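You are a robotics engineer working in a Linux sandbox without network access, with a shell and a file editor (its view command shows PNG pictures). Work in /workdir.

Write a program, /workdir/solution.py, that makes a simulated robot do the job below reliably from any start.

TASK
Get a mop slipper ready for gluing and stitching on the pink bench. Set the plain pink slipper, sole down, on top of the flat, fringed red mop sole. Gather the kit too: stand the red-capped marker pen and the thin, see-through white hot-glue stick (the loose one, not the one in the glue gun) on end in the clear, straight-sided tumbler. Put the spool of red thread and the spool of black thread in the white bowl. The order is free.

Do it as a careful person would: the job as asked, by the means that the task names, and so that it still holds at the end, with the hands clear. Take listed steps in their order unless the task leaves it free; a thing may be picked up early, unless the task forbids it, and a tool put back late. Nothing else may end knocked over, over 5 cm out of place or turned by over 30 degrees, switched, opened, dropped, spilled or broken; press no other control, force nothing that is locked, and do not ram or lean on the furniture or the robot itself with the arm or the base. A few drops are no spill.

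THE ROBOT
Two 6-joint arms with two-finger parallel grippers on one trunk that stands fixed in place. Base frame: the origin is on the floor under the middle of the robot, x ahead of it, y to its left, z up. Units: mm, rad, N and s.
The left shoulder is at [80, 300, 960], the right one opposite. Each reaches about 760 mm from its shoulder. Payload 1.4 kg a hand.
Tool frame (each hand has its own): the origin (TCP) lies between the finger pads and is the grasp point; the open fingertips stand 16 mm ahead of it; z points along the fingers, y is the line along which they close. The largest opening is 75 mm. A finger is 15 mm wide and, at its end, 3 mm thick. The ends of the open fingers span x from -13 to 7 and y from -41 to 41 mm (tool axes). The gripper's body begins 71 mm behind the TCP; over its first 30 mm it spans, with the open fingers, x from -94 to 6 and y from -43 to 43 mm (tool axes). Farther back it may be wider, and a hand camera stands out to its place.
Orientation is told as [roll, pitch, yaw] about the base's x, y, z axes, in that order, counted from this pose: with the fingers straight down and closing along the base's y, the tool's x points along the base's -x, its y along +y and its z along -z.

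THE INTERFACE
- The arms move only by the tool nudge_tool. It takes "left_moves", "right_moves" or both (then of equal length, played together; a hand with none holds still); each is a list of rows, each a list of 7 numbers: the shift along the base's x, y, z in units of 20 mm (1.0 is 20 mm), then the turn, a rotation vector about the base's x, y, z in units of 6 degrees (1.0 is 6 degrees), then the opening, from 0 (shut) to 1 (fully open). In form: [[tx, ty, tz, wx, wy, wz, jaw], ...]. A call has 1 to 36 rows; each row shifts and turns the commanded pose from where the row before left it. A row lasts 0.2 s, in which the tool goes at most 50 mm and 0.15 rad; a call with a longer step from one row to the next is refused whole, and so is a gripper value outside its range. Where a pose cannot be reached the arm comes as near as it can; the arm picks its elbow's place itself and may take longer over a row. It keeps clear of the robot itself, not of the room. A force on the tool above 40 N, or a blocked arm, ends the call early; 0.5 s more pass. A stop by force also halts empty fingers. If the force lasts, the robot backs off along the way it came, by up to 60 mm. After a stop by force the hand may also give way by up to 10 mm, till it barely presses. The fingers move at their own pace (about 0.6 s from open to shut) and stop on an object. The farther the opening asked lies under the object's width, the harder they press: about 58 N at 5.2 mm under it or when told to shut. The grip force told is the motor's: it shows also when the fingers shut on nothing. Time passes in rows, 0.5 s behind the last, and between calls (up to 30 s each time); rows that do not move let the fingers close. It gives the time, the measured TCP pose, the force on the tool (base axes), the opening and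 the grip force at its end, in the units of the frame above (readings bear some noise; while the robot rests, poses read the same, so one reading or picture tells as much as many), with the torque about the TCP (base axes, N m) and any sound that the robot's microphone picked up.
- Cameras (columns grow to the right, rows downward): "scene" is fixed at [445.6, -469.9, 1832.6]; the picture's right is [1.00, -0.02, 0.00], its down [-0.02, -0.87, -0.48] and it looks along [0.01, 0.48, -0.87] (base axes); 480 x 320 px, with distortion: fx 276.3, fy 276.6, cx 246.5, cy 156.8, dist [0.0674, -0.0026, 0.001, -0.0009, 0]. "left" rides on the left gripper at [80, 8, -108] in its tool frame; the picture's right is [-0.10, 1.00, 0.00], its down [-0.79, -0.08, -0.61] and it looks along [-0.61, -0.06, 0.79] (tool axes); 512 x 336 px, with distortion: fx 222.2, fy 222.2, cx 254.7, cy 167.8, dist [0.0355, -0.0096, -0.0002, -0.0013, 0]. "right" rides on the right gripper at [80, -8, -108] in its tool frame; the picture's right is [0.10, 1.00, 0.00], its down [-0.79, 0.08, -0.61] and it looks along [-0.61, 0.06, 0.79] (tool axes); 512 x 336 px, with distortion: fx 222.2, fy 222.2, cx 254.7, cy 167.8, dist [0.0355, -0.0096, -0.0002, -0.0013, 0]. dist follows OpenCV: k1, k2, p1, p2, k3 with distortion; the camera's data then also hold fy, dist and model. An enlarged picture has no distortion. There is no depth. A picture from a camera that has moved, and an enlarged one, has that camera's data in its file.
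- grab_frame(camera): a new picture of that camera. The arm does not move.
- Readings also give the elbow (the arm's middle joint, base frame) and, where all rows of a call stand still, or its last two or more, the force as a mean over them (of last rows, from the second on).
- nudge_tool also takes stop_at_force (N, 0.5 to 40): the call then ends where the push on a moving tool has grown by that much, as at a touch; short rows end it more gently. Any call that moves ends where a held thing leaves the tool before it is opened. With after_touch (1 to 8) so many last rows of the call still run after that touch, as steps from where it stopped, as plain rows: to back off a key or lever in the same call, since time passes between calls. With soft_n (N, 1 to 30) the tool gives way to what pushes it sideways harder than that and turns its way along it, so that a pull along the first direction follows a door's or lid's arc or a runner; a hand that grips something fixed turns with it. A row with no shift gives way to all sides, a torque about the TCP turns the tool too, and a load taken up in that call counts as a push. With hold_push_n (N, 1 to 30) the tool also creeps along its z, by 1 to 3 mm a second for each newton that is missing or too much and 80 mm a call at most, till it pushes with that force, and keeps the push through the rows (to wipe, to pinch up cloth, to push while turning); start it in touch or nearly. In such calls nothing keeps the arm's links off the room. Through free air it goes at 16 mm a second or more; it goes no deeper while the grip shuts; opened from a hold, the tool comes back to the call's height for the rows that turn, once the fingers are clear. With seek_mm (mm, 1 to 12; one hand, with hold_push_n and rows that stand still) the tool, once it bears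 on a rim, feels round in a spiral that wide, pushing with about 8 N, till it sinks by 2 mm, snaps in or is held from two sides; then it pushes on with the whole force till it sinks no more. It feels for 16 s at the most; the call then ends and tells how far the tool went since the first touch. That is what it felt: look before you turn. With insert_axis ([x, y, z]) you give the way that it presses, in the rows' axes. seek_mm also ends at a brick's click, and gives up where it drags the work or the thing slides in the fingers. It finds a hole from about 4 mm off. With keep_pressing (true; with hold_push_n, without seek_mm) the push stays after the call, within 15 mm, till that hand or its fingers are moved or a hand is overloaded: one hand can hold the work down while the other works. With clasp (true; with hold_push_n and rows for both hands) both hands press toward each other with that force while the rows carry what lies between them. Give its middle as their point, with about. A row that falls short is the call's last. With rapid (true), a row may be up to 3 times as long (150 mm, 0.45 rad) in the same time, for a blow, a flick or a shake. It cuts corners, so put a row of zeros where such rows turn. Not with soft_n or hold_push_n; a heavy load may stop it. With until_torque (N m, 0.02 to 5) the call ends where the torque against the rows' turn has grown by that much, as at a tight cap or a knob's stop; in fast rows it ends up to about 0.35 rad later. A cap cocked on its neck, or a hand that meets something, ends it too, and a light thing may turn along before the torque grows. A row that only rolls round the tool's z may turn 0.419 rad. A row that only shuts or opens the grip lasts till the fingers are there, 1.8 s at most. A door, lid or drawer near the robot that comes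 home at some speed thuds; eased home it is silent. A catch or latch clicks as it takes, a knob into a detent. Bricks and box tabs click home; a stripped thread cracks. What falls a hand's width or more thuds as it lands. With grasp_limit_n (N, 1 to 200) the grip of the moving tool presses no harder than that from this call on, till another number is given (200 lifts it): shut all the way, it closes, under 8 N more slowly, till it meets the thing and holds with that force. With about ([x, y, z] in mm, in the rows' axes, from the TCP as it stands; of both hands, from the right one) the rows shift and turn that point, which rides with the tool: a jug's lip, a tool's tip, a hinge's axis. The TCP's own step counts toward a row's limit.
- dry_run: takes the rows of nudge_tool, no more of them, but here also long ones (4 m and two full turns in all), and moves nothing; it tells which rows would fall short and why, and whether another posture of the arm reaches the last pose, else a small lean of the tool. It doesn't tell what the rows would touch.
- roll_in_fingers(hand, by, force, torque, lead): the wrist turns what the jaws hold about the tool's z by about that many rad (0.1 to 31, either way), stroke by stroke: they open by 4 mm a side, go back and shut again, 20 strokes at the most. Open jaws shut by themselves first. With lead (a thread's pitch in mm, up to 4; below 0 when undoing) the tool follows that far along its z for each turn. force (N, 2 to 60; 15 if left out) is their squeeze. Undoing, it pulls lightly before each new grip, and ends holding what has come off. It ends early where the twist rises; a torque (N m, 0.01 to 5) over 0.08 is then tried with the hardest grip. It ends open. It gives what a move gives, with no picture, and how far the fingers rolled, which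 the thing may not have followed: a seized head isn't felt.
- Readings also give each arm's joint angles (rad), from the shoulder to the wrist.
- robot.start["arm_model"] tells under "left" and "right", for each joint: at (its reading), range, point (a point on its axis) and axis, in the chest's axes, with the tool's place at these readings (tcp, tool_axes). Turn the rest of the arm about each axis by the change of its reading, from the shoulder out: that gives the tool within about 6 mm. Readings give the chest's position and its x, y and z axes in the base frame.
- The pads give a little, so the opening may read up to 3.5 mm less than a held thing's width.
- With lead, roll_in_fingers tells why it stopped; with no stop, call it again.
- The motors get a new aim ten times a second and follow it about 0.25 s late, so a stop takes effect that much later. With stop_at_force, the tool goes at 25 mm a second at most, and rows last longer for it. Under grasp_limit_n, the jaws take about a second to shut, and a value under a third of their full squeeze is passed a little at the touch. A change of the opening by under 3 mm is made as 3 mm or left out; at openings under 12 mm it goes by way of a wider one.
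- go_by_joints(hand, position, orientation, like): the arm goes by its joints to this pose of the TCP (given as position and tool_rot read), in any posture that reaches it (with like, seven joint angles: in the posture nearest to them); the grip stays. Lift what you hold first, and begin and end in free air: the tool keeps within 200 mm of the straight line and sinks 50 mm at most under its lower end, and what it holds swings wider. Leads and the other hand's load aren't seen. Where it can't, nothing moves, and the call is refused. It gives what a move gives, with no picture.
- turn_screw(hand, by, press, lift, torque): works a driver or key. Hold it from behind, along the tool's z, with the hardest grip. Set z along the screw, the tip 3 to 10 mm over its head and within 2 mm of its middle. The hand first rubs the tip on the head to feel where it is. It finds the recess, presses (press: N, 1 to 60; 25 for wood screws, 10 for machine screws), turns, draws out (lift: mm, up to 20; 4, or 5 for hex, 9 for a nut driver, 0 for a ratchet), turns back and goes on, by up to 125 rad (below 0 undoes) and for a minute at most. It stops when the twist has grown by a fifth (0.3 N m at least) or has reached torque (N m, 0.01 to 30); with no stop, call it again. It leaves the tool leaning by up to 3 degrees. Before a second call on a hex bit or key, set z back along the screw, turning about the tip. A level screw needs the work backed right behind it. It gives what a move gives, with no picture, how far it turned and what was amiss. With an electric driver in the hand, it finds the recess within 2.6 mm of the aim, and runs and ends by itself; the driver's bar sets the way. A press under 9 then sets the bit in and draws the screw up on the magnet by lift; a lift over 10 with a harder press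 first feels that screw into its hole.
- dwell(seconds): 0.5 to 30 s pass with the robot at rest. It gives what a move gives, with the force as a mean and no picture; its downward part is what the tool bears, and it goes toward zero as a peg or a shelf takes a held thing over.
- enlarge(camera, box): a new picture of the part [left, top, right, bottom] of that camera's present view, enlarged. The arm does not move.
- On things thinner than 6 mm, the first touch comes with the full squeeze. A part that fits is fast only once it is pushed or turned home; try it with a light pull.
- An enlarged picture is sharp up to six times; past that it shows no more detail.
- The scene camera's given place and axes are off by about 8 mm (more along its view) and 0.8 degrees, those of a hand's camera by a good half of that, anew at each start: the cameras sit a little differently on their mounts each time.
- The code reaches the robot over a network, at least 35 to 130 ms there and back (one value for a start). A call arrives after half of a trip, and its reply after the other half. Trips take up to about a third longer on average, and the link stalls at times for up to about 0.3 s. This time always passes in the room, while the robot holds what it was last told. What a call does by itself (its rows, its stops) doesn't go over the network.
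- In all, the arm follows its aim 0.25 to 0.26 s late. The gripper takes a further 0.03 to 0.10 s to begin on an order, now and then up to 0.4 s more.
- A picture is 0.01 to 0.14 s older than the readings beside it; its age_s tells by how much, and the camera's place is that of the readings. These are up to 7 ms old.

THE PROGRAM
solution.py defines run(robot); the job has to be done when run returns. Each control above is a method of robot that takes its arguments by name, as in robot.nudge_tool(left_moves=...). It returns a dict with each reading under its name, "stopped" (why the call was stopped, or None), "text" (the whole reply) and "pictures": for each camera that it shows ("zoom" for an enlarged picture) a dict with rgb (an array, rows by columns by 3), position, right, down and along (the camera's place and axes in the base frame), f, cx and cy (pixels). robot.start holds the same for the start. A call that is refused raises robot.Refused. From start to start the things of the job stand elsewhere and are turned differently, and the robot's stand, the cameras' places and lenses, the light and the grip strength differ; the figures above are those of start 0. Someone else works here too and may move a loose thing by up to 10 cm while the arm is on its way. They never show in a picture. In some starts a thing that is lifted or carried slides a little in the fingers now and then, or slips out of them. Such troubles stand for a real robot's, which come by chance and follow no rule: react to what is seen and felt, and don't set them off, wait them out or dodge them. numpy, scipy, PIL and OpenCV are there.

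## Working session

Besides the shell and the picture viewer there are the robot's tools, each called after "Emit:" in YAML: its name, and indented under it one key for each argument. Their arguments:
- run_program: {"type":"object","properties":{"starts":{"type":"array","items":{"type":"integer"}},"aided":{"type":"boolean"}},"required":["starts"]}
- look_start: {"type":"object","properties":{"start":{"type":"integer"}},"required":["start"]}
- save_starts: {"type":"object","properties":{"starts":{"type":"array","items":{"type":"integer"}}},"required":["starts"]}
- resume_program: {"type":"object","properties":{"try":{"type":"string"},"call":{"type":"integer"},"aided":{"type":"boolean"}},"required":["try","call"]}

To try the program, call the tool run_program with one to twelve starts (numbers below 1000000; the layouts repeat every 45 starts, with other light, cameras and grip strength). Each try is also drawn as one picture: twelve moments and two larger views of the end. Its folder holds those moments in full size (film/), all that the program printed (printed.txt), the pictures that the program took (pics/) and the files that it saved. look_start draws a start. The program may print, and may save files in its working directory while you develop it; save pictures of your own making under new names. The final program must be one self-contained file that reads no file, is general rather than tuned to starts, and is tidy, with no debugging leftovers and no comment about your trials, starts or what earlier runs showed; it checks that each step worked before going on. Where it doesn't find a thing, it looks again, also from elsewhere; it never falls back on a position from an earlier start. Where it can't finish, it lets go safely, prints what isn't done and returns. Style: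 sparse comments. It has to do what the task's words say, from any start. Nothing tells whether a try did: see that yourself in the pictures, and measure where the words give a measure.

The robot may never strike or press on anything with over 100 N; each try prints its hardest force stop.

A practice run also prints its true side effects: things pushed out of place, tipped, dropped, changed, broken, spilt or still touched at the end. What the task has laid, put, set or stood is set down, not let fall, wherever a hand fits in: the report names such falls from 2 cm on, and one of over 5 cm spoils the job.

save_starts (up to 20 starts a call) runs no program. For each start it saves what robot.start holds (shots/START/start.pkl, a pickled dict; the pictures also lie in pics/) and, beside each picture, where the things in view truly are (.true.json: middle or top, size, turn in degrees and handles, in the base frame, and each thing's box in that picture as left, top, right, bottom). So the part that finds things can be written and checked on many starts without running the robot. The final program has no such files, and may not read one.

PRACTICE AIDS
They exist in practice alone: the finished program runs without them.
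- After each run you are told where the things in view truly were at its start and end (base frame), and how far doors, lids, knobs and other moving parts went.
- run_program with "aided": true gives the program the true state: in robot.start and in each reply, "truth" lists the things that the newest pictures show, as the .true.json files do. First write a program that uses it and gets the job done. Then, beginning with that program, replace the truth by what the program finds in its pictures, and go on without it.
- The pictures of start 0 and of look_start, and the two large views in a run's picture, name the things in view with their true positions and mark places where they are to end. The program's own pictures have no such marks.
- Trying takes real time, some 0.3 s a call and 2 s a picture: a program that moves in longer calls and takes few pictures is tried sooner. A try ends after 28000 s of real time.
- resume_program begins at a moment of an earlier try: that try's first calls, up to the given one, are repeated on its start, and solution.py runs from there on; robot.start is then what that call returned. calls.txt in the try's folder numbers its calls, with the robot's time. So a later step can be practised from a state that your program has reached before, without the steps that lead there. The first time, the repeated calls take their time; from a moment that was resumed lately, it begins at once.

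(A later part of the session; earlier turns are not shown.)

Emit:
run_program:
  starts: [4162,4163,4164,4165,4166,4167,4168,4169,4170,4171,4172,4173]
  aided: true

```text
start 4162: the program ran to its end; ended at 361 s after 192 calls; force stops 0; side effects: none; picture: runs/038_start4162/film.png
truly, at the start (base frame, mm): thread spool middle [675.0, -244.0, 821.0], turned -130.0 degrees; white bowl middle [649.0, -28.0, 831.0], turned 94.0 degrees; thread spool middle [588.0, -152.0, 821.0], turned -11.0 degrees; glue stick middle [480.0, -178.0, 803.0], turned 127.0 degrees; tumbler middle [585.0, -299.0, 855.0], turned -36.0 degrees; marker pen middle [580.0, -415.0, 809.0], turned -146.0 degrees; right-foot plain slipper middle [699.0, 152.0, 834.0], turned 169.0 degrees; mop sole middle [536.0, 410.0, 808.0], turned -90.0 degrees; mending drawer middle [670.0, -283.0, 673.0], slid to 0.0 (shut 0.0, open 340.0); craft drawer middle [670.0, 250.0, 673.0], slid to 0.0 (shut 0.0, open 340.0)
truly, at the end (base frame, mm): thread spool middle [656.0, -11.0, 828.0], turned -81.0 degrees; white bowl middle [649.0, -28.0, 831.0], turned 94.0 degrees; thread spool middle [635.0, -35.0, 828.0], turned -4.0 degrees; glue stick middle [599.0, -297.0, 857.0], turned 38.0 degrees; tumbler middle [585.0, -299.0, 855.0], turned -36.0 degrees; marker pen middle [569.0, -304.0, 877.0], turned -125.0 degrees; right-foot plain slipper middle [535.0, 406.0, 850.0], turned -91.0 degrees; mop sole middle [536.0, 410.0, 808.0], turned -90.0 degrees
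truly, parts that move: mending drawer slides from 0 (shut) to 340 (open) mm: 0 at the start, 0 to 0 on the way, 0 at the end; craft drawer slides from 0 (shut) to 340 (open) mm: 0 at the start, 0 to 0 on the way, 0 at the end; glue gun trigger slides from 0 (shut) to 14 (open) mm: -0 at the start, -0 to -0 on the way, -0 at the end; glue gun switch slides from 0 (shut) to 12 (open) mm: 0 at the start, 0 to 0 on the way, 0 at the end; loaded glue stick slides from 0 (shut) to 80 (open) mm: 0 at the start, 0 to 0 on the way, 0 at the end

start 4163: the program ran to its end; ended at 331 s after 173 calls; force stops 0; side effects: none; picture: runs/038_start4163/film.png
truly, at the start (base frame, mm): thread spool middle [613.0, -160.0, 821.0], turned 58.0 degrees; white bowl middle [548.0, 10.0, 831.0], turned -2.0 degrees; thread spool middle [543.0, -150.0, 821.0], turned -171.0 degrees; glue stick middle [502.0, -99.0, 803.0], turned -179.0 degrees; tumbler middle [612.0, -294.0, 855.0], turned -101.0 degrees; marker pen middle [486.0, -292.0, 809.0], turned 129.0 degrees; right-foot plain slipper middle [600.0, 161.0, 834.0], turned 0.0 degrees; mop sole middle [625.0, 339.0, 808.0], turned -171.0 degrees; mending drawer middle [670.0, -283.0, 673.0], slid to 0.0 (shut 0.0, open 340.0); craft drawer middle [670.0, 250.0, 673.0], slid to 0.0 (shut 0.0, open 340.0)
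truly, at the end (base frame, mm): thread spool middle [565.0, 19.0, 828.0], turned 76.0 degrees; white bowl middle [548.0, 10.0, 831.0], turned -2.0 degrees; thread spool middle [536.0, 1.0, 828.0], turned -155.0 degrees; glue stick middle [607.0, -285.0, 855.0], turned 108.0 degrees; tumbler middle [612.0, -294.0, 855.0], turned -101.0 degrees; marker pen middle [623.0, -293.0, 877.0], turned -2.0 degrees; right-foot plain slipper middle [623.0, 338.0, 850.0], turned 8.0 degrees; mop sole middle [626.0, 339.0, 808.0], turned -171.0 degrees
truly, parts that move: mending drawer slides from 0 (shut) to 340 (open) mm: 0 at the start, 0 to 0 on the way, 0 at the end; craft drawer slides from 0 (shut) to 340 (open) mm: 0 at the start, 0 to 0 on the way, 0 at the end; glue gun trigger slides from 0 (shut) to 14 (open) mm: -0 at the start, -0 to -0 on the way, -0 at the end; glue gun switch slides from 0 (shut) to 12 (open) mm: 0 at the start, 0 to 0 on the way, 0 at the end; loaded glue stick slides from 0 (shut) to 80 (open) mm: 0 at the start, 0 to 0 on the way, 0 at the end

start 4164: the program ran to its end; ended at 341 s after 172 calls; force stops 0; side effects: none; picture: runs/038_start4164/film.png
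truly, at the start (base frame, mm): thread spool middle [635.0, -171.0, 821.0], turned 141.0 degrees; white bowl middle [505.0, 6.0, 831.0], turned -2.0 degrees; thread spool middle [681.0, -177.0, 821.0], turned -89.0 degrees; glue stick middle [532.0, -266.0, 803.0], turned 39.0 degrees; tumbler middle [743.0, -250.0, 855.0], turned -20.0 degrees; marker pen middle [526.0, -414.0, 809.0], turned 176.0 degrees; right-foot plain slipper middle [553.0, 202.0, 834.0], turned 167.0 degrees; mop sole middle [689.0, 410.0, 808.0], turned -175.0 degrees; mending drawer middle [670.0, -283.0, 673.0], slid to 0.0 (shut 0.0, open 340.0); craft drawer middle [670.0, 250.0, 673.0], slid to 0.0 (shut 0.0, open 340.0)
truly, at the end (base frame, mm): thread spool middle [519.0, 15.0, 828.0], turned 172.0 degrees; white bowl middle [505.0, 6.0, 831.0], turned -2.0 degrees; thread spool middle [487.0, -7.0, 828.0], turned -58.0 degrees; tumbler middle [743.0, -250.0, 855.0], turned -20.0 degrees; marker pen middle [750.0, -237.0, 876.0], turned -151.0 degrees; right-foot plain slipper middle [683.0, 406.0, 850.0], turned -175.0 degrees; mop sole middle [689.0, 411.0, 808.0], turned -175.0 degrees
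truly, parts that move: mending drawer slides from 0 (shut) to 340 (open) mm: 0 at the start, 0 to 0 on the way, 0 at the end; craft drawer slides from 0 (shut) to 340 (open) mm: 0 at the start, 0 to 0 on the way, 0 at the end; glue gun trigger slides from 0 (shut) to 14 (open) mm: -0 at the start, -0 to -0 on the way, -0 at the end; loaded glue stick slides from 0 (shut) to 80 (open) mm: 0 at the start, 0 to 0 on the way, 0 at the end; glue gun switch slides from 0 (shut) to 12 (open) mm: 0 at the start, 0 to 0 on the way, 0 at the end

start 4165: the program ran to its end; ended at 347 s after 196 calls; force stops 0; side effects: none; picture: runs/038_start4165/film.png
truly, at the start (base frame, mm): thread spool middle [677.0, -303.0, 821.0], turned -167.0 degrees; white bowl middle [638.0, -68.0, 831.0], turned 0.0 degrees; thread spool middle [524.0, -154.0, 821.0], turned 132.0 degrees; glue stick middle [670.0, -238.0, 803.0], turned -8.0 degrees; tumbler middle [632.0, -414.0, 855.0], turned 106.0 degrees; marker pen middle [533.0, -390.0, 809.0], turned 85.0 degrees; right-foot plain slipper middle [658.0, 142.0, 834.0], turned -171.0 degrees; mop sole middle [674.0, 319.0, 808.0], turned 5.0 degrees; mending drawer middle [720.0, -333.0, 673.0], slid to 0.0 (shut 0.0, open 340.0); craft drawer middle [720.0, 200.0, 673.0], slid to 0.0 (shut 0.0, open 340.0)
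truly, at the end (base frame, mm): thread spool middle [658.0, -63.0, 828.0], turned -135.0 degrees; white bowl middle [638.0, -68.0, 831.0], turned 0.0 degrees; thread spool middle [627.0, -74.0, 828.0], turned 135.0 degrees; tumbler middle [632.0, -414.0, 855.0], turned 106.0 degrees; marker pen middle [634.0, -422.0, 876.0], turned -8.0 degrees; right-foot plain slipper middle [674.0, 315.0, 850.0], turned -175.0 degrees; mop sole middle [674.0, 319.0, 808.0], turned 5.0 degrees
truly, parts that move: mending drawer slides from 0 (shut) to 340 (open) mm: 0 at the start, 0 to 0 on the way, 0 at the end; craft drawer slides from 0 (shut) to 340 (open) mm: 0 at the start, 0 to 0 on the way, 0 at the end; glue gun trigger slides from 0 (shut) to 14 (open) mm: -0 at the start, -0 to -0 on the way, -0 at the end; loaded glue stick slides from 0 (shut) to 80 (open) mm: 0 at the start, 0 to 0 on the way, 0 at the end

start 4166: the program ran to its end; ended at 341 s after 179 calls; force stops 0; side effects: none; picture: runs/038_start4166/film.png
truly, at the start (base frame, mm): thread spool middle [676.0, -66.0, 821.0], turned -152.0 degrees; white bowl middle [554.0, -5.0, 831.0], turned -89.0 degrees; thread spool middle [639.0, -168.0, 821.0], turned 33.0 degrees; glue stick middle [552.0, -215.0, 803.0], turned -166.0 degrees; tumbler middle [731.0, -259.0, 855.0], turned 30.0 degrees; marker pen middle [479.0, -352.0, 809.0], turned -104.0 degrees; right-foot plain slipper middle [614.0, 156.0, 834.0], turned -173.0 degrees; mop sole middle [605.0, 356.0, 808.0], turned 170.0 degrees; mending drawer middle [670.0, -283.0, 673.0], slid to 0.0 (shut 0.0, open 340.0); craft drawer middle [670.0, 250.0, 673.0], slid to 0.0 (shut 0.0, open 340.0)
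truly, at the end (base frame, mm): thread spool middle [567.0, 2.0, 828.0], turned -172.0 degrees; white bowl middle [554.0, -5.0, 831.0], turned -89.0 degrees; thread spool middle [542.0, -12.0, 828.0], turned 53.0 degrees; glue stick middle [737.0, -251.0, 855.0], turned -94.0 degrees; tumbler middle [731.0, -259.0, 855.0], turned 30.0 degrees; marker pen middle [723.0, -260.0, 877.0], turned 11.0 degrees; right-foot plain slipper middle [603.0, 350.0, 850.0], turned 170.0 degrees; mop sole middle [605.0, 358.0, 808.0], turned 169.0 degrees
truly, parts that move: mending drawer slides from 0 (shut) to 340 (open) mm: 0 at the start, 0 to 0 on the way, 0 at the end; craft drawer slides from 0 (shut) to 340 (open) mm: 0 at the start, 0 to 0 on the way, 0 at the end; glue gun trigger slides from 0 (shut) to 14 (open) mm: -0 at the start, -0 to -0 on the way, -0 at the end; loaded glue stick slides from 0 (shut) to 80 (open) mm: 0 at the start, 0 to 0 on the way, 0 at the end

start 4167: the program ran to its end; ended at 353 s after 180 calls; force stops 0; side effects: none; picture: runs/038_start4167/film.png
truly, at the start (base frame, mm): thread spool middle [712.0, -223.0, 821.0], turned 153.0 degrees; white bowl middle [632.0, -5.0, 831.0], turned 122.0 degrees; thread spool middle [501.0, -55.0, 821.0], turned -78.0 degrees; glue stick middle [578.0, -213.0, 803.0], turned 12.0 degrees; tumbler middle [702.0, -338.0, 855.0], turned -82.0 degrees; marker pen middle [466.0, -171.0, 809.0], turned -94.0 degrees; right-foot plain slipper middle [600.0, 161.0, 834.0], turned 0.0 degrees; mop sole middle [663.0, 348.0, 808.0], turned 3.0 degrees; mending drawer middle [670.0, -283.0, 673.0], slid to 0.0 (shut 0.0, open 340.0); craft drawer middle [670.0, 250.0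, 673.0], slid to 0.0 (shut 0.0, open 340.0)
truly, at the end (base frame, mm): thread spool middle [640.0, 14.0, 828.0], turned -168.0 degrees; white bowl middle [632.0, -5.0, 831.0], turned 122.0 degrees; thread spool middle [623.0, -12.0, 828.0], turned -81.0 degrees; glue stick middle [698.0, -329.0, 855.0], turned 89.0 degrees; tumbler middle [702.0, -338.0, 855.0], turned -82.0 degrees; marker pen middle [711.0, -334.0, 876.0], turned -5.0 degrees; right-foot plain slipper middle [660.0, 346.0, 850.0], turned 2.0 degrees; mop sole middle [663.0, 348.0, 808.0], turned 3.0 degrees
truly, parts that move: mending drawer slides from 0 (shut) to 340 (open) mm: 0 at the start, 0 to 0 on the way, 0 at the end; craft drawer slides from 0 (shut) to 340 (open) mm: 0 at the start, 0 to 0 on the way, 0 at the end; glue gun trigger slides from 0 (shut) to 14 (open) mm: -0 at the start, -0 to -0 on the way, -0 at the end; glue gun switch slides from 0 (shut) to 12 (open) mm: 0 at the start, 0 to 0 on the way, 0 at the end

start 4168: the program ran to its end; ended at 353 s after 189 calls; force stops 0; side effects: none; picture: runs/038_start4168/film.png
truly, at the start (base frame, mm): thread spool middle [681.0, -111.0, 821.0], turned 2.0 degrees; white bowl middle [569.0, 15.0, 831.0], turned 2.0 degrees; thread spool middle [707.0, -54.0, 821.0], turned 31.0 degrees; glue stick middle [548.0, -139.0, 803.0], turned -89.0 degrees; tumbler middle [654.0, -222.0, 855.0], turned -81.0 degrees; marker pen middle [572.0, -350.0, 809.0], turned -101.0 degrees; right-foot plain slipper middle [650.0, 161.0, 834.0], turned 0.0 degrees; mop sole middle [731.0, 422.0, 808.0], turned -1.0 degrees; mending drawer middle [720.0, -283.0, 673.0], slid to 0.0 (shut 0.0, open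 340.0); craft drawer middle [720.0, 250.0, 673.0], slid to 0.0 (shut 0.0, open 340.0)
truly, at the end (base frame, mm): thread spool middle [585.0, 25.0, 828.0], turned 27.0 degrees; white bowl middle [569.0, 15.0, 831.0], turned 2.0 degrees; thread spool middle [565.0, -6.0, 828.0], turned 59.0 degrees; tumbler middle [654.0, -222.0, 855.0], turned -81.0 degrees; marker pen middle [645.0, -222.0, 877.0], turned -57.0 degrees; right-foot plain slipper middle [725.0, 421.0, 850.0], turned -1.0 degrees; mop sole middle [731.0, 422.0, 808.0], turned -1.0 degrees
truly, parts that move: mending drawer slides from 0 (shut) to 340 (open) mm: 0 at the start, 0 to 0 on the way, 0 at the end; craft drawer slides from 0 (shut) to 340 (open) mm: 0 at the start, 0 to 0 on the way, 0 at the end; glue gun trigger slides from 0 (shut) to 14 (open) mm: -0 at the start, -0 to -0 on the way, -0 at the end; glue gun switch slides from 0 (shut) to 12 (open) mm: 0 at the start, 0 to 0 on the way, 0 at the end; loaded glue stick slides from 0 (shut) to 80 (open) mm: 0 at the start, 0 to 0 on the way, 0 at the end

start 4169: the program ran to its end; ended at 388 s after 195 calls; force stops 0; side effects: none; picture: runs/038_start4169/film.png
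truly, at the start (base frame, mm): thread spool middle [720.0, -106.0, 821.0], turned -162.0 degrees; white bowl middle [563.0, -73.0, 831.0], turned 0.0 degrees; thread spool middle [630.0, -208.0, 821.0], turned 71.0 degrees; glue stick middle [540.0, -210.0, 803.0], turned 90.0 degrees; tumbler middle [705.0, -429.0, 855.0], turned -90.0 degrees; marker pen middle [601.0, -330.0, 809.0], turned 110.0 degrees; right-foot plain slipper middle [617.0, 98.0, 834.0], turned -169.0 degrees; mop sole middle [624.0, 365.0, 808.0], turned 92.0 degrees; mending drawer middle [720.0, -333.0, 673.0], slid to 0.0 (shut 0.0, open 340.0); craft drawer middle [720.0, 200.0, 673.0], slid to 0.0 (shut 0.0, open 340.0)
truly, at the end (base frame, mm): thread spool middle [584.0, -78.0, 828.0], turned -128.0 degrees; white bowl middle [563.0, -73.0, 831.0], turned 0.0 degrees; thread spool middle [548.0, -81.0, 828.0], turned 86.0 degrees; glue stick middle [697.0, -420.0, 856.0], turned -25.0 degrees; tumbler middle [705.0, -429.0, 855.0], turned -90.0 degrees; marker pen middle [704.0, -441.0, 877.0], turned -15.0 degrees; right-foot plain slipper middle [629.0, 367.0, 850.0], turned -92.0 degrees; mop sole middle [624.0, 365.0, 808.0], turned 92.0 degrees
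truly, parts that move: mending drawer slides from 0 (shut) to 340 (open) mm: 0 at the start, 0 to 0 on the way, 0 at the end; craft drawer slides from 0 (shut) to 340 (open) mm: 0 at the start, 0 to 0 on the way, 0 at the end; glue gun trigger slides from 0 (shut) to 14 (open) mm: -0 at the start, -0 to -0 on the way, -0 at the end; glue gun switch slides from 0 (shut) to 12 (open) mm: 0 at the start, 0 to 0 on the way, 0 at the end

start 4170: the program ran to its end; ended at 348 s after 180 calls; force stops 0; side effects: none; picture: runs/038_start4170/film.png
truly, at the start (base frame, mm): thread spool middle [515.0, -128.0, 821.0], turned 117.0 degrees; white bowl middle [670.0, -63.0, 831.0], turned -154.0 degrees; thread spool middle [592.0, -332.0, 821.0], turned -178.0 degrees; glue stick middle [510.0, -279.0, 803.0], turned -124.0 degrees; tumbler middle [710.0, -308.0, 855.0], turned -157.0 degrees; marker pen middle [602.0, -434.0, 809.0], turned 129.0 degrees; right-foot plain slipper middle [600.0, 111.0, 834.0], turned 0.0 degrees; mop sole middle [625.0, 314.0, 808.0], turned 161.0 degrees; mending drawer middle [670.0, -333.0, 673.0], slid to 0.0 (shut 0.0, open 340.0); craft drawer middle [670.0, 200.0, 673.0], slid to 0.0 (shut 0.0, open 340.0)
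truly, at the end (base frame, mm): thread spool middle [692.0, -56.0, 828.0], turned 117.0 degrees; white bowl middle [670.0, -63.0, 831.0], turned -154.0 degrees; thread spool middle [661.0, -68.0, 828.0], turned -155.0 degrees; glue stick middle [719.0, -322.0, 857.0], turned 147.0 degrees; tumbler middle [710.0, -308.0, 855.0], turned -157.0 degrees; marker pen middle [726.0, -305.0, 876.0], turned 160.0 degrees; right-foot plain slipper middle [623.0, 311.0, 850.0], turned -20.0 degrees; mop sole middle [626.0, 313.0, 808.0], turned 160.0 degrees
truly, parts that move: mending drawer slides from 0 (shut) to 340 (open) mm: 0 at the start, 0 to 0 on the way, 0 at the end; craft drawer slides from 0 (shut) to 340 (open) mm: 0 at the start, 0 to 0 on the way, 0 at the end; glue gun trigger slides from 0 (shut) to 14 (open) mm: -0 at the start, -0 to -0 on the way, -0 at the end; glue gun switch slides from 0 (shut) to 12 (open) mm: 0 at the start, 0 to 0 on the way, 0 at the end; loaded glue stick slides from 0 (shut) to 80 (open) mm: 0 at the start, 0 to 0 on the way, 0 at the end

start 4171: the program ran to its end; ended at 360 s after 192 calls; force stops 0; side effects: none; picture: runs/038_start4171/film.png
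truly, at the start (base frame, mm): thread spool middle [666.0, -199.0, 821.0], turned -142.0 degrees; white bowl middle [667.0, -3.0, 831.0], turned 101.0 degrees; thread spool middle [546.0, -74.0, 821.0], turned 156.0 degrees; glue stick middle [510.0, -218.0, 803.0], turned -163.0 degrees; tumbler middle [662.0, -355.0, 855.0], turned 159.0 degrees; marker pen middle [505.0, -436.0, 809.0], turned -105.0 degrees; right-foot plain slipper middle [608.0, 174.0, 834.0], turned -175.0 degrees; mop sole middle [576.0, 389.0, 808.0], turned 19.0 degrees; mending drawer middle [670.0, -283.0, 673.0], slid to 0.0 (shut 0.0, open 340.0); craft drawer middle [670.0, 250.0, 673.0], slid to 0.0 (shut 0.0, open 340.0)
truly, at the end (base frame, mm): thread spool middle [658.0, -11.0, 828.0], turned -118.0 degrees; white bowl middle [667.0, -3.0, 831.0], turned 101.0 degrees; thread spool middle [690.0, 0.0, 825.0], turned -62.0 degrees; tumbler middle [662.0, -355.0, 855.0], turned 159.0 degrees; marker pen middle [662.0, -343.0, 876.0], turned 57.0 degrees; right-foot plain slipper middle [574.0, 384.0, 850.0], turned -160.0 degrees; mop sole middle [576.0, 389.0, 808.0], turned 19.0 degrees
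truly, parts that move: mending drawer slides from 0 (shut) to 340 (open) mm: 0 at the start, 0 to 0 on the way, 0 at the end; craft drawer slides from 0 (shut) to 340 (open) mm: 0 at the start, 0 to 0 on the way, 0 at the end; glue gun trigger slides from 0 (shut) to 14 (open) mm: -0 at the start, -0 to -0 on the way, -0 at the end; loaded glue stick slides from 0 (shut) to 80 (open) mm: 0 at the start, 0 to 0 on the way, 0 at the end; glue gun switch slides from 0 (shut) to 12 (open) mm: 0 at the start, 0 to 0 on the way, 0 at the end

start 4172: the program ran to its end; ended at 359 s after 188 calls; force stops 0; side effects: none; picture: runs/038_start4172/film.png
truly, at the start (base frame, mm): thread spool middle [769.0, -244.0, 821.0], turned -14.0 degrees; white bowl middle [540.0, -70.0, 831.0], turned 0.0 degrees; thread spool middle [668.0, -265.0, 821.0], turned 88.0 degrees; glue stick middle [478.0, -275.0, 803.0], turned 121.0 degrees; tumbler middle [587.0, -407.0, 855.0], turned 33.0 degrees; marker pen middle [574.0, -256.0, 809.0], turned 49.0 degrees; right-foot plain slipper middle [569.0, 72.0, 834.0], turned 1.0 degrees; mop sole middle [710.0, 257.0, 808.0], turned 178.0 degrees; mending drawer middle [670.0, -333.0, 673.0], slid to 0.0 (shut 0.0, open 340.0); craft drawer middle [670.0, 200.0, 673.0], slid to 0.0 (shut 0.0, open 340.0)
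truly, at the end (base frame, mm): thread spool middle [549.0, -52.0, 828.0], turned -13.0 degrees; white bowl middle [540.0, -70.0, 831.0], turned 0.0 degrees; thread spool middle [528.0, -78.0, 828.0], turned 120.0 degrees; glue stick middle [600.0, -415.0, 857.0], turned -3.0 degrees; tumbler middle [587.0, -407.0, 855.0], turned 34.0 degrees; marker pen middle [582.0, -388.0, 877.0], turned -62.0 degrees; right-foot plain slipper middle [709.0, 263.0, 850.0], turned -2.0 degrees; mop sole middle [710.0, 257.0, 808.0], turned 178.0 degrees
truly, parts that move: mending drawer slides from 0 (shut) to 340 (open) mm: 0 at the start, 0 to 0 on the way, 0 at the end; craft drawer slides from 0 (shut) to 340 (open) mm: 0 at the start, 0 to 0 on the way, 0 at the end; glue gun trigger slides from 0 (shut) to 14 (open) mm: -0 at the start, -0 to -0 on the way, -0 at the end; loaded glue stick slides from 0 (shut) to 80 (open) mm: 0 at the start, 0 to 0 on the way, 0 at the end; glue gun switch slides from 0 (shut) to 12 (open) mm: 0 at the start, 0 to 0 on the way, 0 at the end

start 4173: the program ran to its end; ended at 333 s after 175 calls; force stops 0; side effects: none; picture: runs/038_start4173/film.png
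truly, at the start (base frame, mm): thread spool middle [542.0, -226.0, 821.0], turned 90.0 degrees; white bowl middle [535.0, -66.0, 831.0], turned -14.0 degrees; thread spool middle [662.0, -94.0, 821.0], turned 22.0 degrees; glue stick middle [496.0, -189.0, 803.0], turned 173.0 degrees; tumbler middle [646.0, -312.0, 855.0], turned -114.0 degrees; marker pen middle [531.0, -414.0, 809.0], turned -161.0 degrees; right-foot plain slipper middle [733.0, 185.0, 834.0], turned -39.0 degrees; mop sole middle [604.0, 412.0, 808.0], turned 178.0 degrees; mending drawer middle [670.0, -283.0, 673.0], slid to 0.0 (shut 0.0, open 340.0); craft drawer middle [670.0, 250.0, 673.0], slid to 0.0 (shut 0.0, open 340.0)
truly, at the end (base frame, mm): thread spool middle [552.0, -59.0, 828.0], turned 137.0 degrees; white bowl middle [535.0, -66.0, 831.0], turned -14.0 degrees; thread spool middle [519.0, -74.0, 828.0], turned 49.0 degrees; tumbler middle [646.0, -312.0, 855.0], turned -114.0 degrees; marker pen middle [634.0, -324.0, 877.0], turned -164.0 degrees; right-foot plain slipper middle [603.0, 418.0, 850.0], turned 0.0 degrees; mop sole middle [604.0, 411.0, 808.0], turned 178.0 degrees
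truly, parts that move: mending drawer slides from 0 (shut) to 340 (open) mm: 0 at the start, 0 to 0 on the way, 0 at the end; craft drawer slides from 0 (shut) to 340 (open) mm: 0 at the start, 0 to 0 on the way, 0 at the end; glue gun trigger slides from 0 (shut) to 14 (open) mm: -0 at the start, -0 to -0 on the way, -0 at the end; glue gun switch slides from 0 (shut) to 12 (open) mm: 0 at the start, 0 to 0 on the way, 0 at the end
```

```bash
cd /workdir/dev; python3 s.py 038
```

```text
038_start4162  OK  | sl  4/  -1/0 sp 18/ 0 sp 16/ 0 ma 17/90/9 gl 14/86/8 | t353 cpu 209   
038_start4163  OK  | sl  3/ 179/0 sp 19/ 0 sp 15/ 0 ma 11/90/9 gl 10/75/7 | t325 cpu 203   
038_start4164  OK  | sl  8/   0/0 sp 17/ 0 sp 22/ 0 ma 15/75/7 gl? | t334 cpu 186   
038_start4165  OK  | sl  4/-180/0 sp 21/ 0 sp 13/ 0 ma  8/90/9 gl? | t339 cpu 182   
038_start4166  OK  | sl  8/   1/0 sp 15/ 0 sp 14/ 0 ma  8/90/9 gl 10/91/8 | t332 cpu 233   
038_start4167  OK  | sl  4/  -1/0 sp 21/ 0 sp 11/ 0 ma 10/90/9 gl 10/88/8 | t345 cpu 196  ['the marker is not where it was'] 
038_start4168  OK  | sl  6/   0/0 sp 19/ 0 sp 21/ 0 ma  9/90/9 gl? | t345 cpu 149   
038_start4169  OK  | sl  5/ 176/0 sp 22/ 0 sp 17/ 0 ma 12/90/9 gl 12/111/8 | t380 cpu 184  ['the slipper is not where it was'] 
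038_start4170  OK  | sl  4/-180/0 sp 23/ 0 sp 10/ 0 ma 16/76/8 gl 17/75/8 | t342 cpu 157  ['the black spool has moved'] 
038_start4171  OK  | sl  5/-179/0 sp 12/ 0 sp 23/79 ma 12/90/9 gl? | t355 cpu 164  ['the marker has moved'] 
038_start4172  OK  | sl  6/-180/0 sp 20/ 0 sp 14/ 0 ma 20/85/8 gl 15/82/8 | t352 cpu 160   
038_start4173  OK  | sl  7/-178/0 sp 18/ 0 sp 18/ 0 ma 17/98/8 gl? | t327 cpu 146   
```

Emit:
run_program:
  starts: [4174,4175,4176,4177,4178,4179,4180,4181,4182,4183,4184,4224]
  aided: true

```text
start 4174: the program ran to its end; ended at 347 s after 183 calls; force stops 0; side effects: none; picture: runs/039_start4174/film.png
truly, at the start (base frame, mm): thread spool middle [773.0, -152.0, 821.0], turned -33.0 degrees; white bowl middle [536.0, 4.0, 831.0], turned -175.0 degrees; thread spool middle [656.0, -65.0, 821.0], turned -111.0 degrees; glue stick middle [540.0, -203.0, 803.0], turned 95.0 degrees; tumbler middle [626.0, -387.0, 855.0], turned -70.0 degrees; marker pen middle [498.0, -336.0, 809.0], turned -54.0 degrees; right-foot plain slipper middle [640.0, 166.0, 834.0], turned -5.0 degrees; mop sole middle [549.0, 429.0, 808.0], turned -108.0 degrees; mending drawer middle [670.0, -283.0, 673.0], slid to 0.0 (shut 0.0, open 340.0); craft drawer middle [670.0, 250.0, 673.0], slid to 0.0 (shut 0.0, open 340.0)
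truly, at the end (base frame, mm): thread spool middle [547.0, 17.0, 828.0], turned -27.0 degrees; white bowl middle [536.0, 4.0, 831.0], turned -175.0 degrees; thread spool middle [516.0, -9.0, 831.0], turned -128.0 degrees; tumbler middle [626.0, -387.0, 855.0], turned -70.0 degrees; marker pen middle [621.0, -389.0, 876.0], turned -5.0 degrees; right-foot plain slipper middle [554.0, 426.0, 850.0], turned 69.0 degrees; mop sole middle [549.0, 429.0, 808.0], turned -108.0 degrees
truly, parts that move: mending drawer slides from 0 (shut) to 340 (open) mm: 0 at the start, 0 to 0 on the way, 0 at the end; craft drawer slides from 0 (shut) to 340 (open) mm: 0 at the start, 0 to 0 on the way, 0 at the end; glue gun trigger slides from 0 (shut) to 14 (open) mm: -0 at the start, -0 to -0 on the way, -0 at the end; loaded glue stick slides from 0 (shut) to 80 (open) mm: 0 at the start, 0 to 0 on the way, 0 at the end; glue gun switch slides from 0 (shut) to 12 (open) mm: 0 at the start, 0 to 0 on the way, 0 at the end

start 4175: the program ran to its end; ended at 419 s after 186 calls; force stops 0; side effects: none; picture: runs/039_start4175/film.png
truly, at the start (base frame, mm): thread spool middle [720.0, -239.0, 821.0], turned 68.0 degrees; white bowl middle [515.0, -29.0, 831.0], turned 100.0 degrees; thread spool middle [655.0, -169.0, 821.0], turned 45.0 degrees; glue stick middle [521.0, -188.0, 803.0], turned -3.0 degrees; tumbler middle [676.0, -335.0, 855.0], turned 103.0 degrees; marker pen middle [535.0, -320.0, 809.0], turned -50.0 degrees; right-foot plain slipper middle [649.0, 158.0, 834.0], turned -12.0 degrees; mop sole middle [586.0, 464.0, 808.0], turned 108.0 degrees; mending drawer middle [670.0, -283.0, 673.0], slid to 0.0 (shut 0.0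, open 340.0); craft drawer middle [670.0, 250.0, 673.0], slid to 0.0 (shut 0.0, open 340.0)
truly, at the end (base frame, mm): thread spool middle [527.0, -23.0, 828.0], turned 122.0 degrees; white bowl middle [515.0, -29.0, 831.0], turned 100.0 degrees; thread spool middle [495.0, -39.0, 830.0], turned 63.0 degrees; tumbler middle [676.0, -335.0, 855.0], turned 103.0 degrees; marker pen middle [670.0, -330.0, 877.0], turned -53.0 degrees; right-foot plain slipper middle [587.0, 461.0, 850.0], turned 105.0 degrees; mop sole middle [586.0, 464.0, 808.0], turned 108.0 degrees
truly, parts that move: mending drawer slides from 0 (shut) to 340 (open) mm: 0 at the start, 0 to 0 on the way, 0 at the end; craft drawer slides from 0 (shut) to 340 (open) mm: 0 at the start, 0 to 0 on the way, 0 at the end; glue gun trigger slides from 0 (shut) to 14 (open) mm: -0 at the start, -0 to -0 on the way, -0 at the end; glue gun switch slides from 0 (shut) to 12 (open) mm: 0 at the start, 0 to 0 on the way, 0 at the end; loaded glue stick slides from 0 (shut) to 80 (open) mm: 0 at the start, 0 to 0 on the way, 0 at the end

start 4176: the program ran to its end; ended at 338 s after 184 calls; force stops 0; side effects: none; picture: runs/039_start4176/film.png
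truly, at the start (base frame, mm): thread spool middle [701.0, -95.0, 821.0], turned 62.0 degrees; white bowl middle [569.0, -16.0, 831.0], turned 3.0 degrees; thread spool middle [651.0, -131.0, 821.0], turned -88.0 degrees; glue stick middle [506.0, -165.0, 803.0], turned -63.0 degrees; tumbler middle [574.0, -305.0, 855.0], turned -56.0 degrees; marker pen middle [500.0, -300.0, 809.0], turned 90.0 degrees; right-foot plain slipper middle [619.0, 141.0, 834.0], turned -177.0 degrees; mop sole middle [746.0, 413.0, 808.0], turned -174.0 degrees; mending drawer middle [670.0, -283.0, 673.0], slid to 0.0 (shut 0.0, open 340.0); craft drawer middle [670.0, 250.0, 673.0], slid to 0.0 (shut 0.0, open 340.0)
truly, at the end (base frame, mm): thread spool middle [583.0, -8.0, 828.0], turned 54.0 degrees; white bowl middle [569.0, -16.0, 831.0], turned 3.0 degrees; thread spool middle [553.0, -26.0, 828.0], turned -88.0 degrees; tumbler middle [574.0, -305.0, 855.0], turned -56.0 degrees; marker pen middle [585.0, -308.0, 877.0], turned 17.0 degrees; right-foot plain slipper middle [741.0, 413.0, 850.0], turned -175.0 degrees; mop sole middle [746.0, 413.0, 808.0], turned -174.0 degrees
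truly, parts that move: mending drawer slides from 0 (shut) to 340 (open) mm: 0 at the start, 0 to 0 on the way, 0 at the end; craft drawer slides from 0 (shut) to 340 (open) mm: 0 at the start, 0 to 0 on the way, 0 at the end; glue gun trigger slides from 0 (shut) to 14 (open) mm: -0 at the start, -0 to -0 on the way, -0 at the end; glue gun switch slides from 0 (shut) to 12 (open) mm: 0 at the start, 0 to 0 on the way, 0 at the end

start 4177: the program ran to its end; ended at 350 s after 178 calls; force stops 0; side effects: none; picture: runs/039_start4177/film.png
truly, at the start (base frame, mm): thread spool middle [734.0, -131.0, 821.0], turned 59.0 degrees; white bowl middle [610.0, 0.0, 831.0], turned 95.0 degrees; thread spool middle [595.0, -183.0, 821.0], turned -94.0 degrees; glue stick middle [509.0, -162.0, 803.0], turned 112.0 degrees; tumbler middle [628.0, -374.0, 855.0], turned -82.0 degrees; marker pen middle [506.0, -355.0, 809.0], turned -87.0 degrees; right-foot plain slipper middle [600.0, 161.0, 834.0], turned 0.0 degrees; mop sole middle [646.0, 384.0, 808.0], turned 156.0 degrees; mending drawer middle [670.0, -283.0, 673.0], slid to 0.0 (shut 0.0, open 340.0); craft drawer middle [670.0, 250.0, 673.0], slid to 0.0 (shut 0.0, open 340.0)
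truly, at the end (base frame, mm): thread spool middle [629.0, 0.0, 828.0], turned 93.0 degrees; white bowl middle [610.0, 0.0, 831.0], turned 95.0 degrees; thread spool middle [599.0, -8.0, 828.0], turned -77.0 degrees; tumbler middle [628.0, -374.0, 855.0], turned -82.0 degrees; marker pen middle [619.0, -372.0, 877.0], turned 29.0 degrees; right-foot plain slipper middle [646.0, 383.0, 850.0], turned -22.0 degrees; mop sole middle [650.0, 380.0, 808.0], turned 156.0 degrees
truly, parts that move: mending drawer slides from 0 (shut) to 340 (open) mm: 0 at the start, 0 to 0 on the way, 0 at the end; craft drawer slides from 0 (shut) to 340 (open) mm: 0 at the start, 0 to 0 on the way, 0 at the end; glue gun trigger slides from 0 (shut) to 14 (open) mm: -0 at the start, -0 to -0 on the way, -0 at the end; glue gun switch slides from 0 (shut) to 12 (open) mm: 0 at the start, 0 to 0 on the way, 0 at the end; loaded glue stick slides from 0 (shut) to 80 (open) mm: 0 at the start, 0 to 0 on the way, 0 at the end

start 4178: the program ran to its end; ended at 342 s after 180 calls; force stops 0; side effects: none; picture: runs/039_start4178/film.png
truly, at the start (base frame, mm): thread spool middle [692.0, -49.0, 821.0], turned -5.0 degrees; white bowl middle [540.0, 30.0, 831.0], turned 0.0 degrees; thread spool middle [676.0, -143.0, 821.0], turned 89.0 degrees; glue stick middle [518.0, -94.0, 803.0], turned -16.0 degrees; tumbler middle [578.0, -192.0, 855.0], turned 128.0 degrees; marker pen middle [499.0, -307.0, 809.0], turned -6.0 degrees; right-foot plain slipper middle [615.0, 194.0, 834.0], turned 9.0 degrees; mop sole middle [673.0, 461.0, 808.0], turned -6.0 degrees; craft drawer middle [670.0, 300.0, 673.0], slid to 0.0 (shut 0.0, open 340.0); mending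 drawer middle [670.0, -233.0, 673.0], slid to 0.0 (shut 0.0, open 340.0)
truly, at the end (base frame, mm): thread spool middle [554.0, 40.0, 828.0], turned 8.0 degrees; white bowl middle [540.0, 30.0, 831.0], turned 0.0 degrees; thread spool middle [524.0, 17.0, 828.0], turned 146.0 degrees; tumbler middle [578.0, -192.0, 855.0], turned 128.0 degrees; marker pen middle [593.0, -195.0, 876.0], turned 25.0 degrees; right-foot plain slipper middle [668.0, 461.0, 850.0], turned -6.0 degrees; mop sole middle [673.0, 461.0, 808.0], turned -6.0 degrees
truly, parts that move: craft drawer slides from 0 (shut) to 340 (open) mm: 0 at the start, 0 to 0 on the way, 0 at the end; mending drawer slides from 0 (shut) to 340 (open) mm: 0 at the start, 0 to 0 on the way, 0 at the end; glue gun trigger slides from 0 (shut) to 14 (open) mm: -0 at the start, -0 to -0 on the way, -0 at the end; glue gun switch slides from 0 (shut) to 12 (open) mm: 0 at the start, 0 to 0 on the way, 0 at the end

start 4179: the program ran to its end; ended at 461 s after 216 calls; force stops 0; side effects: none; picture: runs/039_start4179/film.png
truly, at the start (base frame, mm): thread spool middle [764.0, -13.0, 821.0], turned -22.0 degrees; white bowl middle [521.0, 82.0, 831.0], turned 87.0 degrees; thread spool middle [542.0, -188.0, 821.0], turned 112.0 degrees; glue stick middle [466.0, -164.0, 803.0], turned 77.0 degrees; tumbler middle [674.0, -95.0, 855.0], turned -120.0 degrees; marker pen middle [523.0, -300.0, 809.0], turned 57.0 degrees; right-foot plain slipper middle [600.0, 261.0, 834.0], turned 0.0 degrees; mop sole middle [583.0, 486.0, 808.0], turned 2.0 degrees; craft drawer middle [670.0, 350.0, 673.0], slid to 0.0 (shut 0.0, open 340.0); mending drawer middle [670.0, -183.0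, 673.0], slid to 0.0 (shut 0.0, open 340.0)
truly, at the end (base frame, mm): thread spool middle [507.0, 79.0, 821.0], turned -168.0 degrees; white bowl middle [521.0, 82.0, 831.0], turned 87.0 degrees; thread spool middle [526.0, 105.0, 828.0], turned 137.0 degrees; tumbler middle [674.0, -95.0, 855.0], turned -120.0 degrees; marker pen middle [666.0, -99.0, 877.0], turned 16.0 degrees; right-foot plain slipper middle [581.0, 481.0, 850.0], turned 3.0 degrees; mop sole middle [583.0, 486.0, 808.0], turned 2.0 degrees
truly, parts that move: craft drawer slides from 0 (shut) to 340 (open) mm: 0 at the start, 0 to 0 on the way, 0 at the end; mending drawer slides from 0 (shut) to 340 (open) mm: 0 at the start, 0 to 0 on the way, 0 at the end; glue gun trigger slides from 0 (shut) to 14 (open) mm: -0 at the start, -0 to -0 on the way, -0 at the end; glue gun switch slides from 0 (shut) to 12 (open) mm: 0 at the start, 0 to 0 on the way, 0 at the end; loaded glue stick slides from 0 (shut) to 80 (open) mm: 0 at the start, 0 to 0 on the way, 0 at the end

start 4180: the program ran to its end; ended at 362 s after 201 calls; force stops 0; side effects: none; picture: runs/039_start4180/film.png
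truly, at the start (base frame, mm): thread spool middle [592.0, -209.0, 821.0], turned 118.0 degrees; white bowl middle [508.0, -2.0, 831.0], turned -98.0 degrees; thread spool middle [702.0, -163.0, 821.0], turned 76.0 degrees; glue stick middle [521.0, -297.0, 803.0], turned 10.0 degrees; tumbler middle [678.0, -280.0, 855.0], turned 163.0 degrees; marker pen middle [587.0, -366.0, 809.0], turned 4.0 degrees; right-foot plain slipper middle [582.0, 153.0, 834.0], turned 3.0 degrees; mop sole middle [767.0, 388.0, 808.0], turned 4.0 degrees; mending drawer middle [670.0, -283.0, 673.0], slid to 0.0 (shut 0.0, open 340.0); craft drawer middle [670.0, 250.0, 673.0], slid to 0.0 (shut 0.0, open 340.0)
truly, at the end (base frame, mm): thread spool middle [528.0, 10.0, 828.0], turned 143.0 degrees; white bowl middle [508.0, -2.0, 831.0], turned -98.0 degrees; thread spool middle [490.0, 6.0, 821.0], turned 153.0 degrees; glue stick middle [709.0, -233.0, 851.0], turned 75.0 degrees; tumbler middle [715.0, -237.0, 855.0], turned 167.0 degrees; marker pen middle [725.0, -225.0, 876.0], turned 84.0 degrees; right-foot plain slipper middle [765.0, 378.0, 850.0], turned 6.0 degrees; mop sole middle [767.0, 388.0, 808.0], turned 4.0 degrees
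truly, parts that move: mending drawer slides from 0 (shut) to 340 (open) mm: 0 at the start, 0 to 0 on the way, 0 at the end; craft drawer slides from 0 (shut) to 340 (open) mm: 0 at the start, 0 to 0 on the way, 0 at the end; glue gun trigger slides from 0 (shut) to 14 (open) mm: -0 at the start, -0 to -0 on the way, -0 at the end; glue gun switch slides from 0 (shut) to 12 (open) mm: 0 at the start, 0 to 0 on the way, 0 at the end; loaded glue stick slides from 0 (shut) to 80 (open) mm: 0 at the start, 0 to 0 on the way, 0 at the end

start 4181: the program ran to its end; ended at 363 s after 185 calls; force stops 0; side effects: none; picture: runs/039_start4181/film.png
truly, at the start (base frame, mm): thread spool middle [707.0, -217.0, 821.0], turned -164.0 degrees; white bowl middle [598.0, -18.0, 831.0], turned -21.0 degrees; thread spool middle [511.0, -237.0, 821.0], turned -44.0 degrees; glue stick middle [463.0, -215.0, 803.0], turned -80.0 degrees; tumbler middle [600.0, -207.0, 855.0], turned 22.0 degrees; marker pen middle [502.0, -357.0, 809.0], turned 86.0 degrees; right-foot plain slipper middle [582.0, 149.0, 834.0], turned 1.0 degrees; mop sole middle [630.0, 391.0, 808.0], turned 0.0 degrees; mending drawer middle [670.0, -283.0, 673.0], slid to 0.0 (shut 0.0, open 340.0); craft drawer middle [670.0, 250.0, 673.0], slid to 0.0 (shut 0.0, open 340.0)
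truly, at the end (base frame, mm): thread spool middle [583.0, -37.0, 831.0], turned -173.0 degrees; white bowl middle [598.0, -18.0, 831.0], turned -21.0 degrees; thread spool middle [617.0, -8.0, 828.0], turned -21.0 degrees; tumbler middle [600.0, -207.0, 855.0], turned 22.0 degrees; marker pen middle [598.0, -196.0, 877.0], turned -20.0 degrees; right-foot plain slipper middle [628.0, 391.0, 850.0], turned 0.0 degrees; mop sole middle [630.0, 391.0, 808.0], turned 0.0 degrees
truly, parts that move: mending drawer slides from 0 (shut) to 340 (open) mm: 0 at the start, 0 to 0 on the way, 0 at the end; craft drawer slides from 0 (shut) to 340 (open) mm: 0 at the start, 0 to 0 on the way, 0 at the end; glue gun trigger slides from 0 (shut) to 14 (open) mm: -0 at the start, -0 to -0 on the way, -0 at the end

start 4182: the program ran to its end; ended at 339 s after 181 calls; force stops 0; side effects: none; picture: runs/039_start4182/film.png
truly, at the start (base frame, mm): thread spool middle [690.0, -290.0, 821.0], turned -94.0 degrees; white bowl middle [645.0, -121.0, 831.0], turned -178.0 degrees; thread spool middle [584.0, -245.0, 821.0], turned -165.0 degrees; glue stick middle [490.0, -210.0, 803.0], turned 90.0 degrees; tumbler middle [660.0, -420.0, 855.0], turned 153.0 degrees; marker pen middle [544.0, -407.0, 809.0], turned 48.0 degrees; right-foot plain slipper middle [719.0, 105.0, 834.0], turned -6.0 degrees; mop sole middle [715.0, 274.0, 808.0], turned 4.0 degrees; mending drawer middle [670.0, -333.0, 673.0], slid to 0.0 (shut 0.0, open 340.0); craft drawer middle [670.0, 200.0, 673.0], slid to 0.0 (shut 0.0, open 340.0)
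truly, at the end (base frame, mm): thread spool middle [661.0, -116.0, 828.0], turned -77.0 degrees; white bowl middle [645.0, -121.0, 831.0], turned -178.0 degrees; thread spool middle [634.0, -125.0, 828.0], turned -152.0 degrees; tumbler middle [660.0, -420.0, 855.0], turned 153.0 degrees; marker pen middle [661.0, -408.0, 877.0], turned -62.0 degrees; right-foot plain slipper middle [712.0, 278.0, 850.0], turned 5.0 degrees; mop sole middle [715.0, 274.0, 808.0], turned 4.0 degrees
truly, parts that move: mending drawer slides from 0 (shut) to 340 (open) mm: 0 at the start, 0 to 0 on the way, 0 at the end; craft drawer slides from 0 (shut) to 340 (open) mm: 0 at the start, 0 to 0 on the way, 0 at the end; glue gun trigger slides from 0 (shut) to 14 (open) mm: -0 at the start, -0 to -0 on the way, -0 at the end; glue gun switch slides from 0 (shut) to 12 (open) mm: 0 at the start, 0 to 0 on the way, 0 at the end; loaded glue stick slides from 0 (shut) to 80 (open) mm: 0 at the start, 0 to 0 on the way, 0 at the end

start 4183: the program ran to its end; ended at 349 s after 186 calls; force stops 0; side effects: none; picture: runs/039_start4183/film.png
truly, at the start (base frame, mm): thread spool middle [717.0, -204.0, 821.0], turned -179.0 degrees; white bowl middle [645.0, -62.0, 831.0], turned 28.0 degrees; thread spool middle [466.0, -289.0, 821.0], turned -92.0 degrees; glue stick middle [490.0, -210.0, 803.0], turned 90.0 degrees; tumbler middle [715.0, -318.0, 855.0], turned -133.0 degrees; marker pen middle [527.0, -324.0, 809.0], turned 97.0 degrees; right-foot plain slipper middle [591.0, 108.0, 834.0], turned 179.0 degrees; mop sole middle [565.0, 409.0, 808.0], turned 106.0 degrees; mending drawer middle [670.0, -333.0, 673.0], slid to 0.0 (shut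 0.0, open 340.0); craft drawer middle [670.0, 200.0, 673.0], slid to 0.0 (shut 0.0, open 340.0)
truly, at the end (base frame, mm): thread spool middle [659.0, -56.0, 828.0], turned -165.0 degrees; white bowl middle [645.0, -62.0, 831.0], turned 28.0 degrees; thread spool middle [629.0, -72.0, 828.0], turned -74.0 degrees; tumbler middle [715.0, -318.0, 855.0], turned -133.0 degrees; marker pen middle [707.0, -309.0, 877.0], turned -144.0 degrees; right-foot plain slipper middle [562.0, 408.0, 850.0], turned 106.0 degrees; mop sole middle [565.0, 409.0, 808.0], turned 105.0 degrees
truly, parts that move: mending drawer slides from 0 (shut) to 340 (open) mm: 0 at the start, 0 to 0 on the way, 0 at the end; craft drawer slides from 0 (shut) to 340 (open) mm: 0 at the start, 0 to 0 on the way, 0 at the end; glue gun trigger slides from 0 (shut) to 14 (open) mm: -0 at the start, -0 to -0 on the way, -0 at the end

start 4184: the program ran to its end; ended at 406 s after 223 calls; force stops 1, the hardest at 40 N; side effects: none; picture: runs/039_start4184/film.png
truly, at the start (base frame, mm): thread spool middle [607.0, -127.0, 821.0], turned 94.0 degrees; white bowl middle [626.0, -5.0, 831.0], turned 90.0 degrees; thread spool middle [507.0, -222.0, 821.0], turned 117.0 degrees; glue stick middle [463.0, -196.0, 803.0], turned 82.0 degrees; tumbler middle [627.0, -213.0, 855.0], turned -85.0 degrees; marker pen middle [513.0, -373.0, 809.0], turned 49.0 degrees; right-foot plain slipper middle [629.0, 159.0, 834.0], turned 3.0 degrees; mop sole middle [704.0, 354.0, 808.0], turned 169.0 degrees; mending drawer middle [670.0, -283.0, 673.0], slid to 0.0 (shut 0.0, open 340.0); craft drawer middle [670.0, 250.0, 673.0], slid to 0.0 (shut 0.0, open 340.0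)
truly, at the end (base frame, mm): thread spool middle [642.0, 4.0, 828.0], turned 123.0 degrees; white bowl middle [626.0, -5.0, 831.0], turned 90.0 degrees; thread spool middle [613.0, -13.0, 828.0], turned 134.0 degrees; tumbler middle [627.0, -213.0, 855.0], turned -85.0 degrees; marker pen middle [624.0, -216.0, 876.0], turned -5.0 degrees; right-foot plain slipper middle [702.0, 358.0, 850.0], turned -10.0 degrees; mop sole middle [705.0, 353.0, 808.0], turned 168.0 degrees
truly, parts that move: mending drawer slides from 0 (shut) to 340 (open) mm: 0 at the start, 0 to 0 on the way, 0 at the end; craft drawer slides from 0 (shut) to 340 (open) mm: 0 at the start, 0 to 0 on the way, 0 at the end; glue gun trigger slides from 0 (shut) to 14 (open) mm: -0 at the start, -0 to -0 on the way, -0 at the end; loaded glue stick slides from 0 (shut) to 80 (open) mm: 0 at the start, 0 to 0 on the way, 0 at the end

start 4224: the program ran to its end; ended at 474 s after 223 calls; force stops 0; side effects: none; picture: runs/039_start4224/film.png
truly, at the start (base frame, mm): thread spool middle [764.0, -13.0, 821.0], turned -22.0 degrees; white bowl middle [521.0, 82.0, 831.0], turned 87.0 degrees; thread spool middle [542.0, -188.0, 821.0], turned 112.0 degrees; glue stick middle [466.0, -164.0, 803.0], turned 77.0 degrees; tumbler middle [674.0, -95.0, 855.0], turned -120.0 degrees; marker pen middle [523.0, -300.0, 809.0], turned 57.0 degrees; right-foot plain slipper middle [600.0, 261.0, 834.0], turned 0.0 degrees; mop sole middle [583.0, 486.0, 808.0], turned 2.0 degrees; craft drawer middle [670.0, 350.0, 673.0], slid to 0.0 (shut 0.0, open 340.0); mending drawer middle [670.0, -183.0, 673.0], slid to 0.0 (shut 0.0, open 340.0)
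truly, at the end (base frame, mm): thread spool middle [540.0, 79.0, 828.0], turned 46.0 degrees; white bowl middle [521.0, 82.0, 831.0], turned 87.0 degrees; thread spool middle [509.0, 69.0, 828.0], turned 139.0 degrees; tumbler middle [674.0, -95.0, 855.0], turned -120.0 degrees; marker pen middle [666.0, -94.0, 877.0], turned 106.0 degrees; right-foot plain slipper middle [582.0, 483.0, 850.0], turned -3.0 degrees; mop sole middle [587.0, 483.0, 808.0], turned 1.0 degrees
truly, parts that move: craft drawer slides from 0 (shut) to 340 (open) mm: 0 at the start, 0 to 0 on the way, 0 at the end; mending drawer slides from 0 (shut) to 340 (open) mm: 0 at the start, 0 to 0 on the way, 0 at the end; glue gun trigger slides from 0 (shut) to 14 (open) mm: -0 at the start, -0 to -0 on the way, -0 at the end; loaded glue stick slides from 0 (shut) to 80 (open) mm: 0 at the start, 0 to 0 on the way, 0 at the end
```

```bash
cd /workdir/dev; python3 s.py 039
```

```text
039_start4174  OK  | sl  6/ 177/0 sp 17/ 0 sp 24/11 ma  5/90/9 gl? | t339 cpu 162   
039_start4175  OK  | sl  3/  -3/0 sp 13/ 0 sp 22/10 ma  8/89/9 gl? | t410 cpu 280   
039_start4176  OK  | sl  5/  -1/0 sp 16/ 0 sp 19/ 0 ma 11/90/9 gl 12/101/7 | t331 cpu 165   
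039_start4177  OK  | sl  5/-178/0 sp 19/ 0 sp 14/ 0 ma  9/89/9 gl? | t343 cpu 185   
039_start4178  OK  | sl  5/   0/0 sp 17/ 0 sp 21/ 0 ma 15/76/8 gl? | t336 cpu 148   
039_start4179  OK  | sl  5/   1/0 sp 14/90 sp 24/ 0 ma  9/90/9 gl? | t456 cpu 266   
039_start4180  OK  | sl 10/   2/0 sp 23/ 0 sp 20/90 ma 16/78/8 gl  7/93/7 | t356 cpu 174  ['the mop sole has moved'] 
039_start4181  OK  | sl  2/   0/0 sp 24/14 sp 21/ 0 ma 11/91/9 gl? | t356 cpu 146   
039_start4182  OK  | sl  5/   1/0 sp 17/ 0 sp 12/ 0 ma 12/90/9 gl? | t332 cpu 154   
039_start4183  OK  | sl  3/   1/0 sp 15/ 0 sp 19/ 0 ma 12/90/9 gl? | t340 cpu 171   
039_start4184  OK  | sl  6/-178/0 sp 18/ 0 sp 15/ 0 ma  4/90/9 gl? | t399 cpu 152  ['stopped in row 4 (left hand): the force ', 'stopped in row 8 (right hand): the held '] 
039_start4224  OK  | sl  5/  -4/0 sp 19/ 0 sp 18/ 0 ma  8/90/9 gl? | t469 cpu 198   
```

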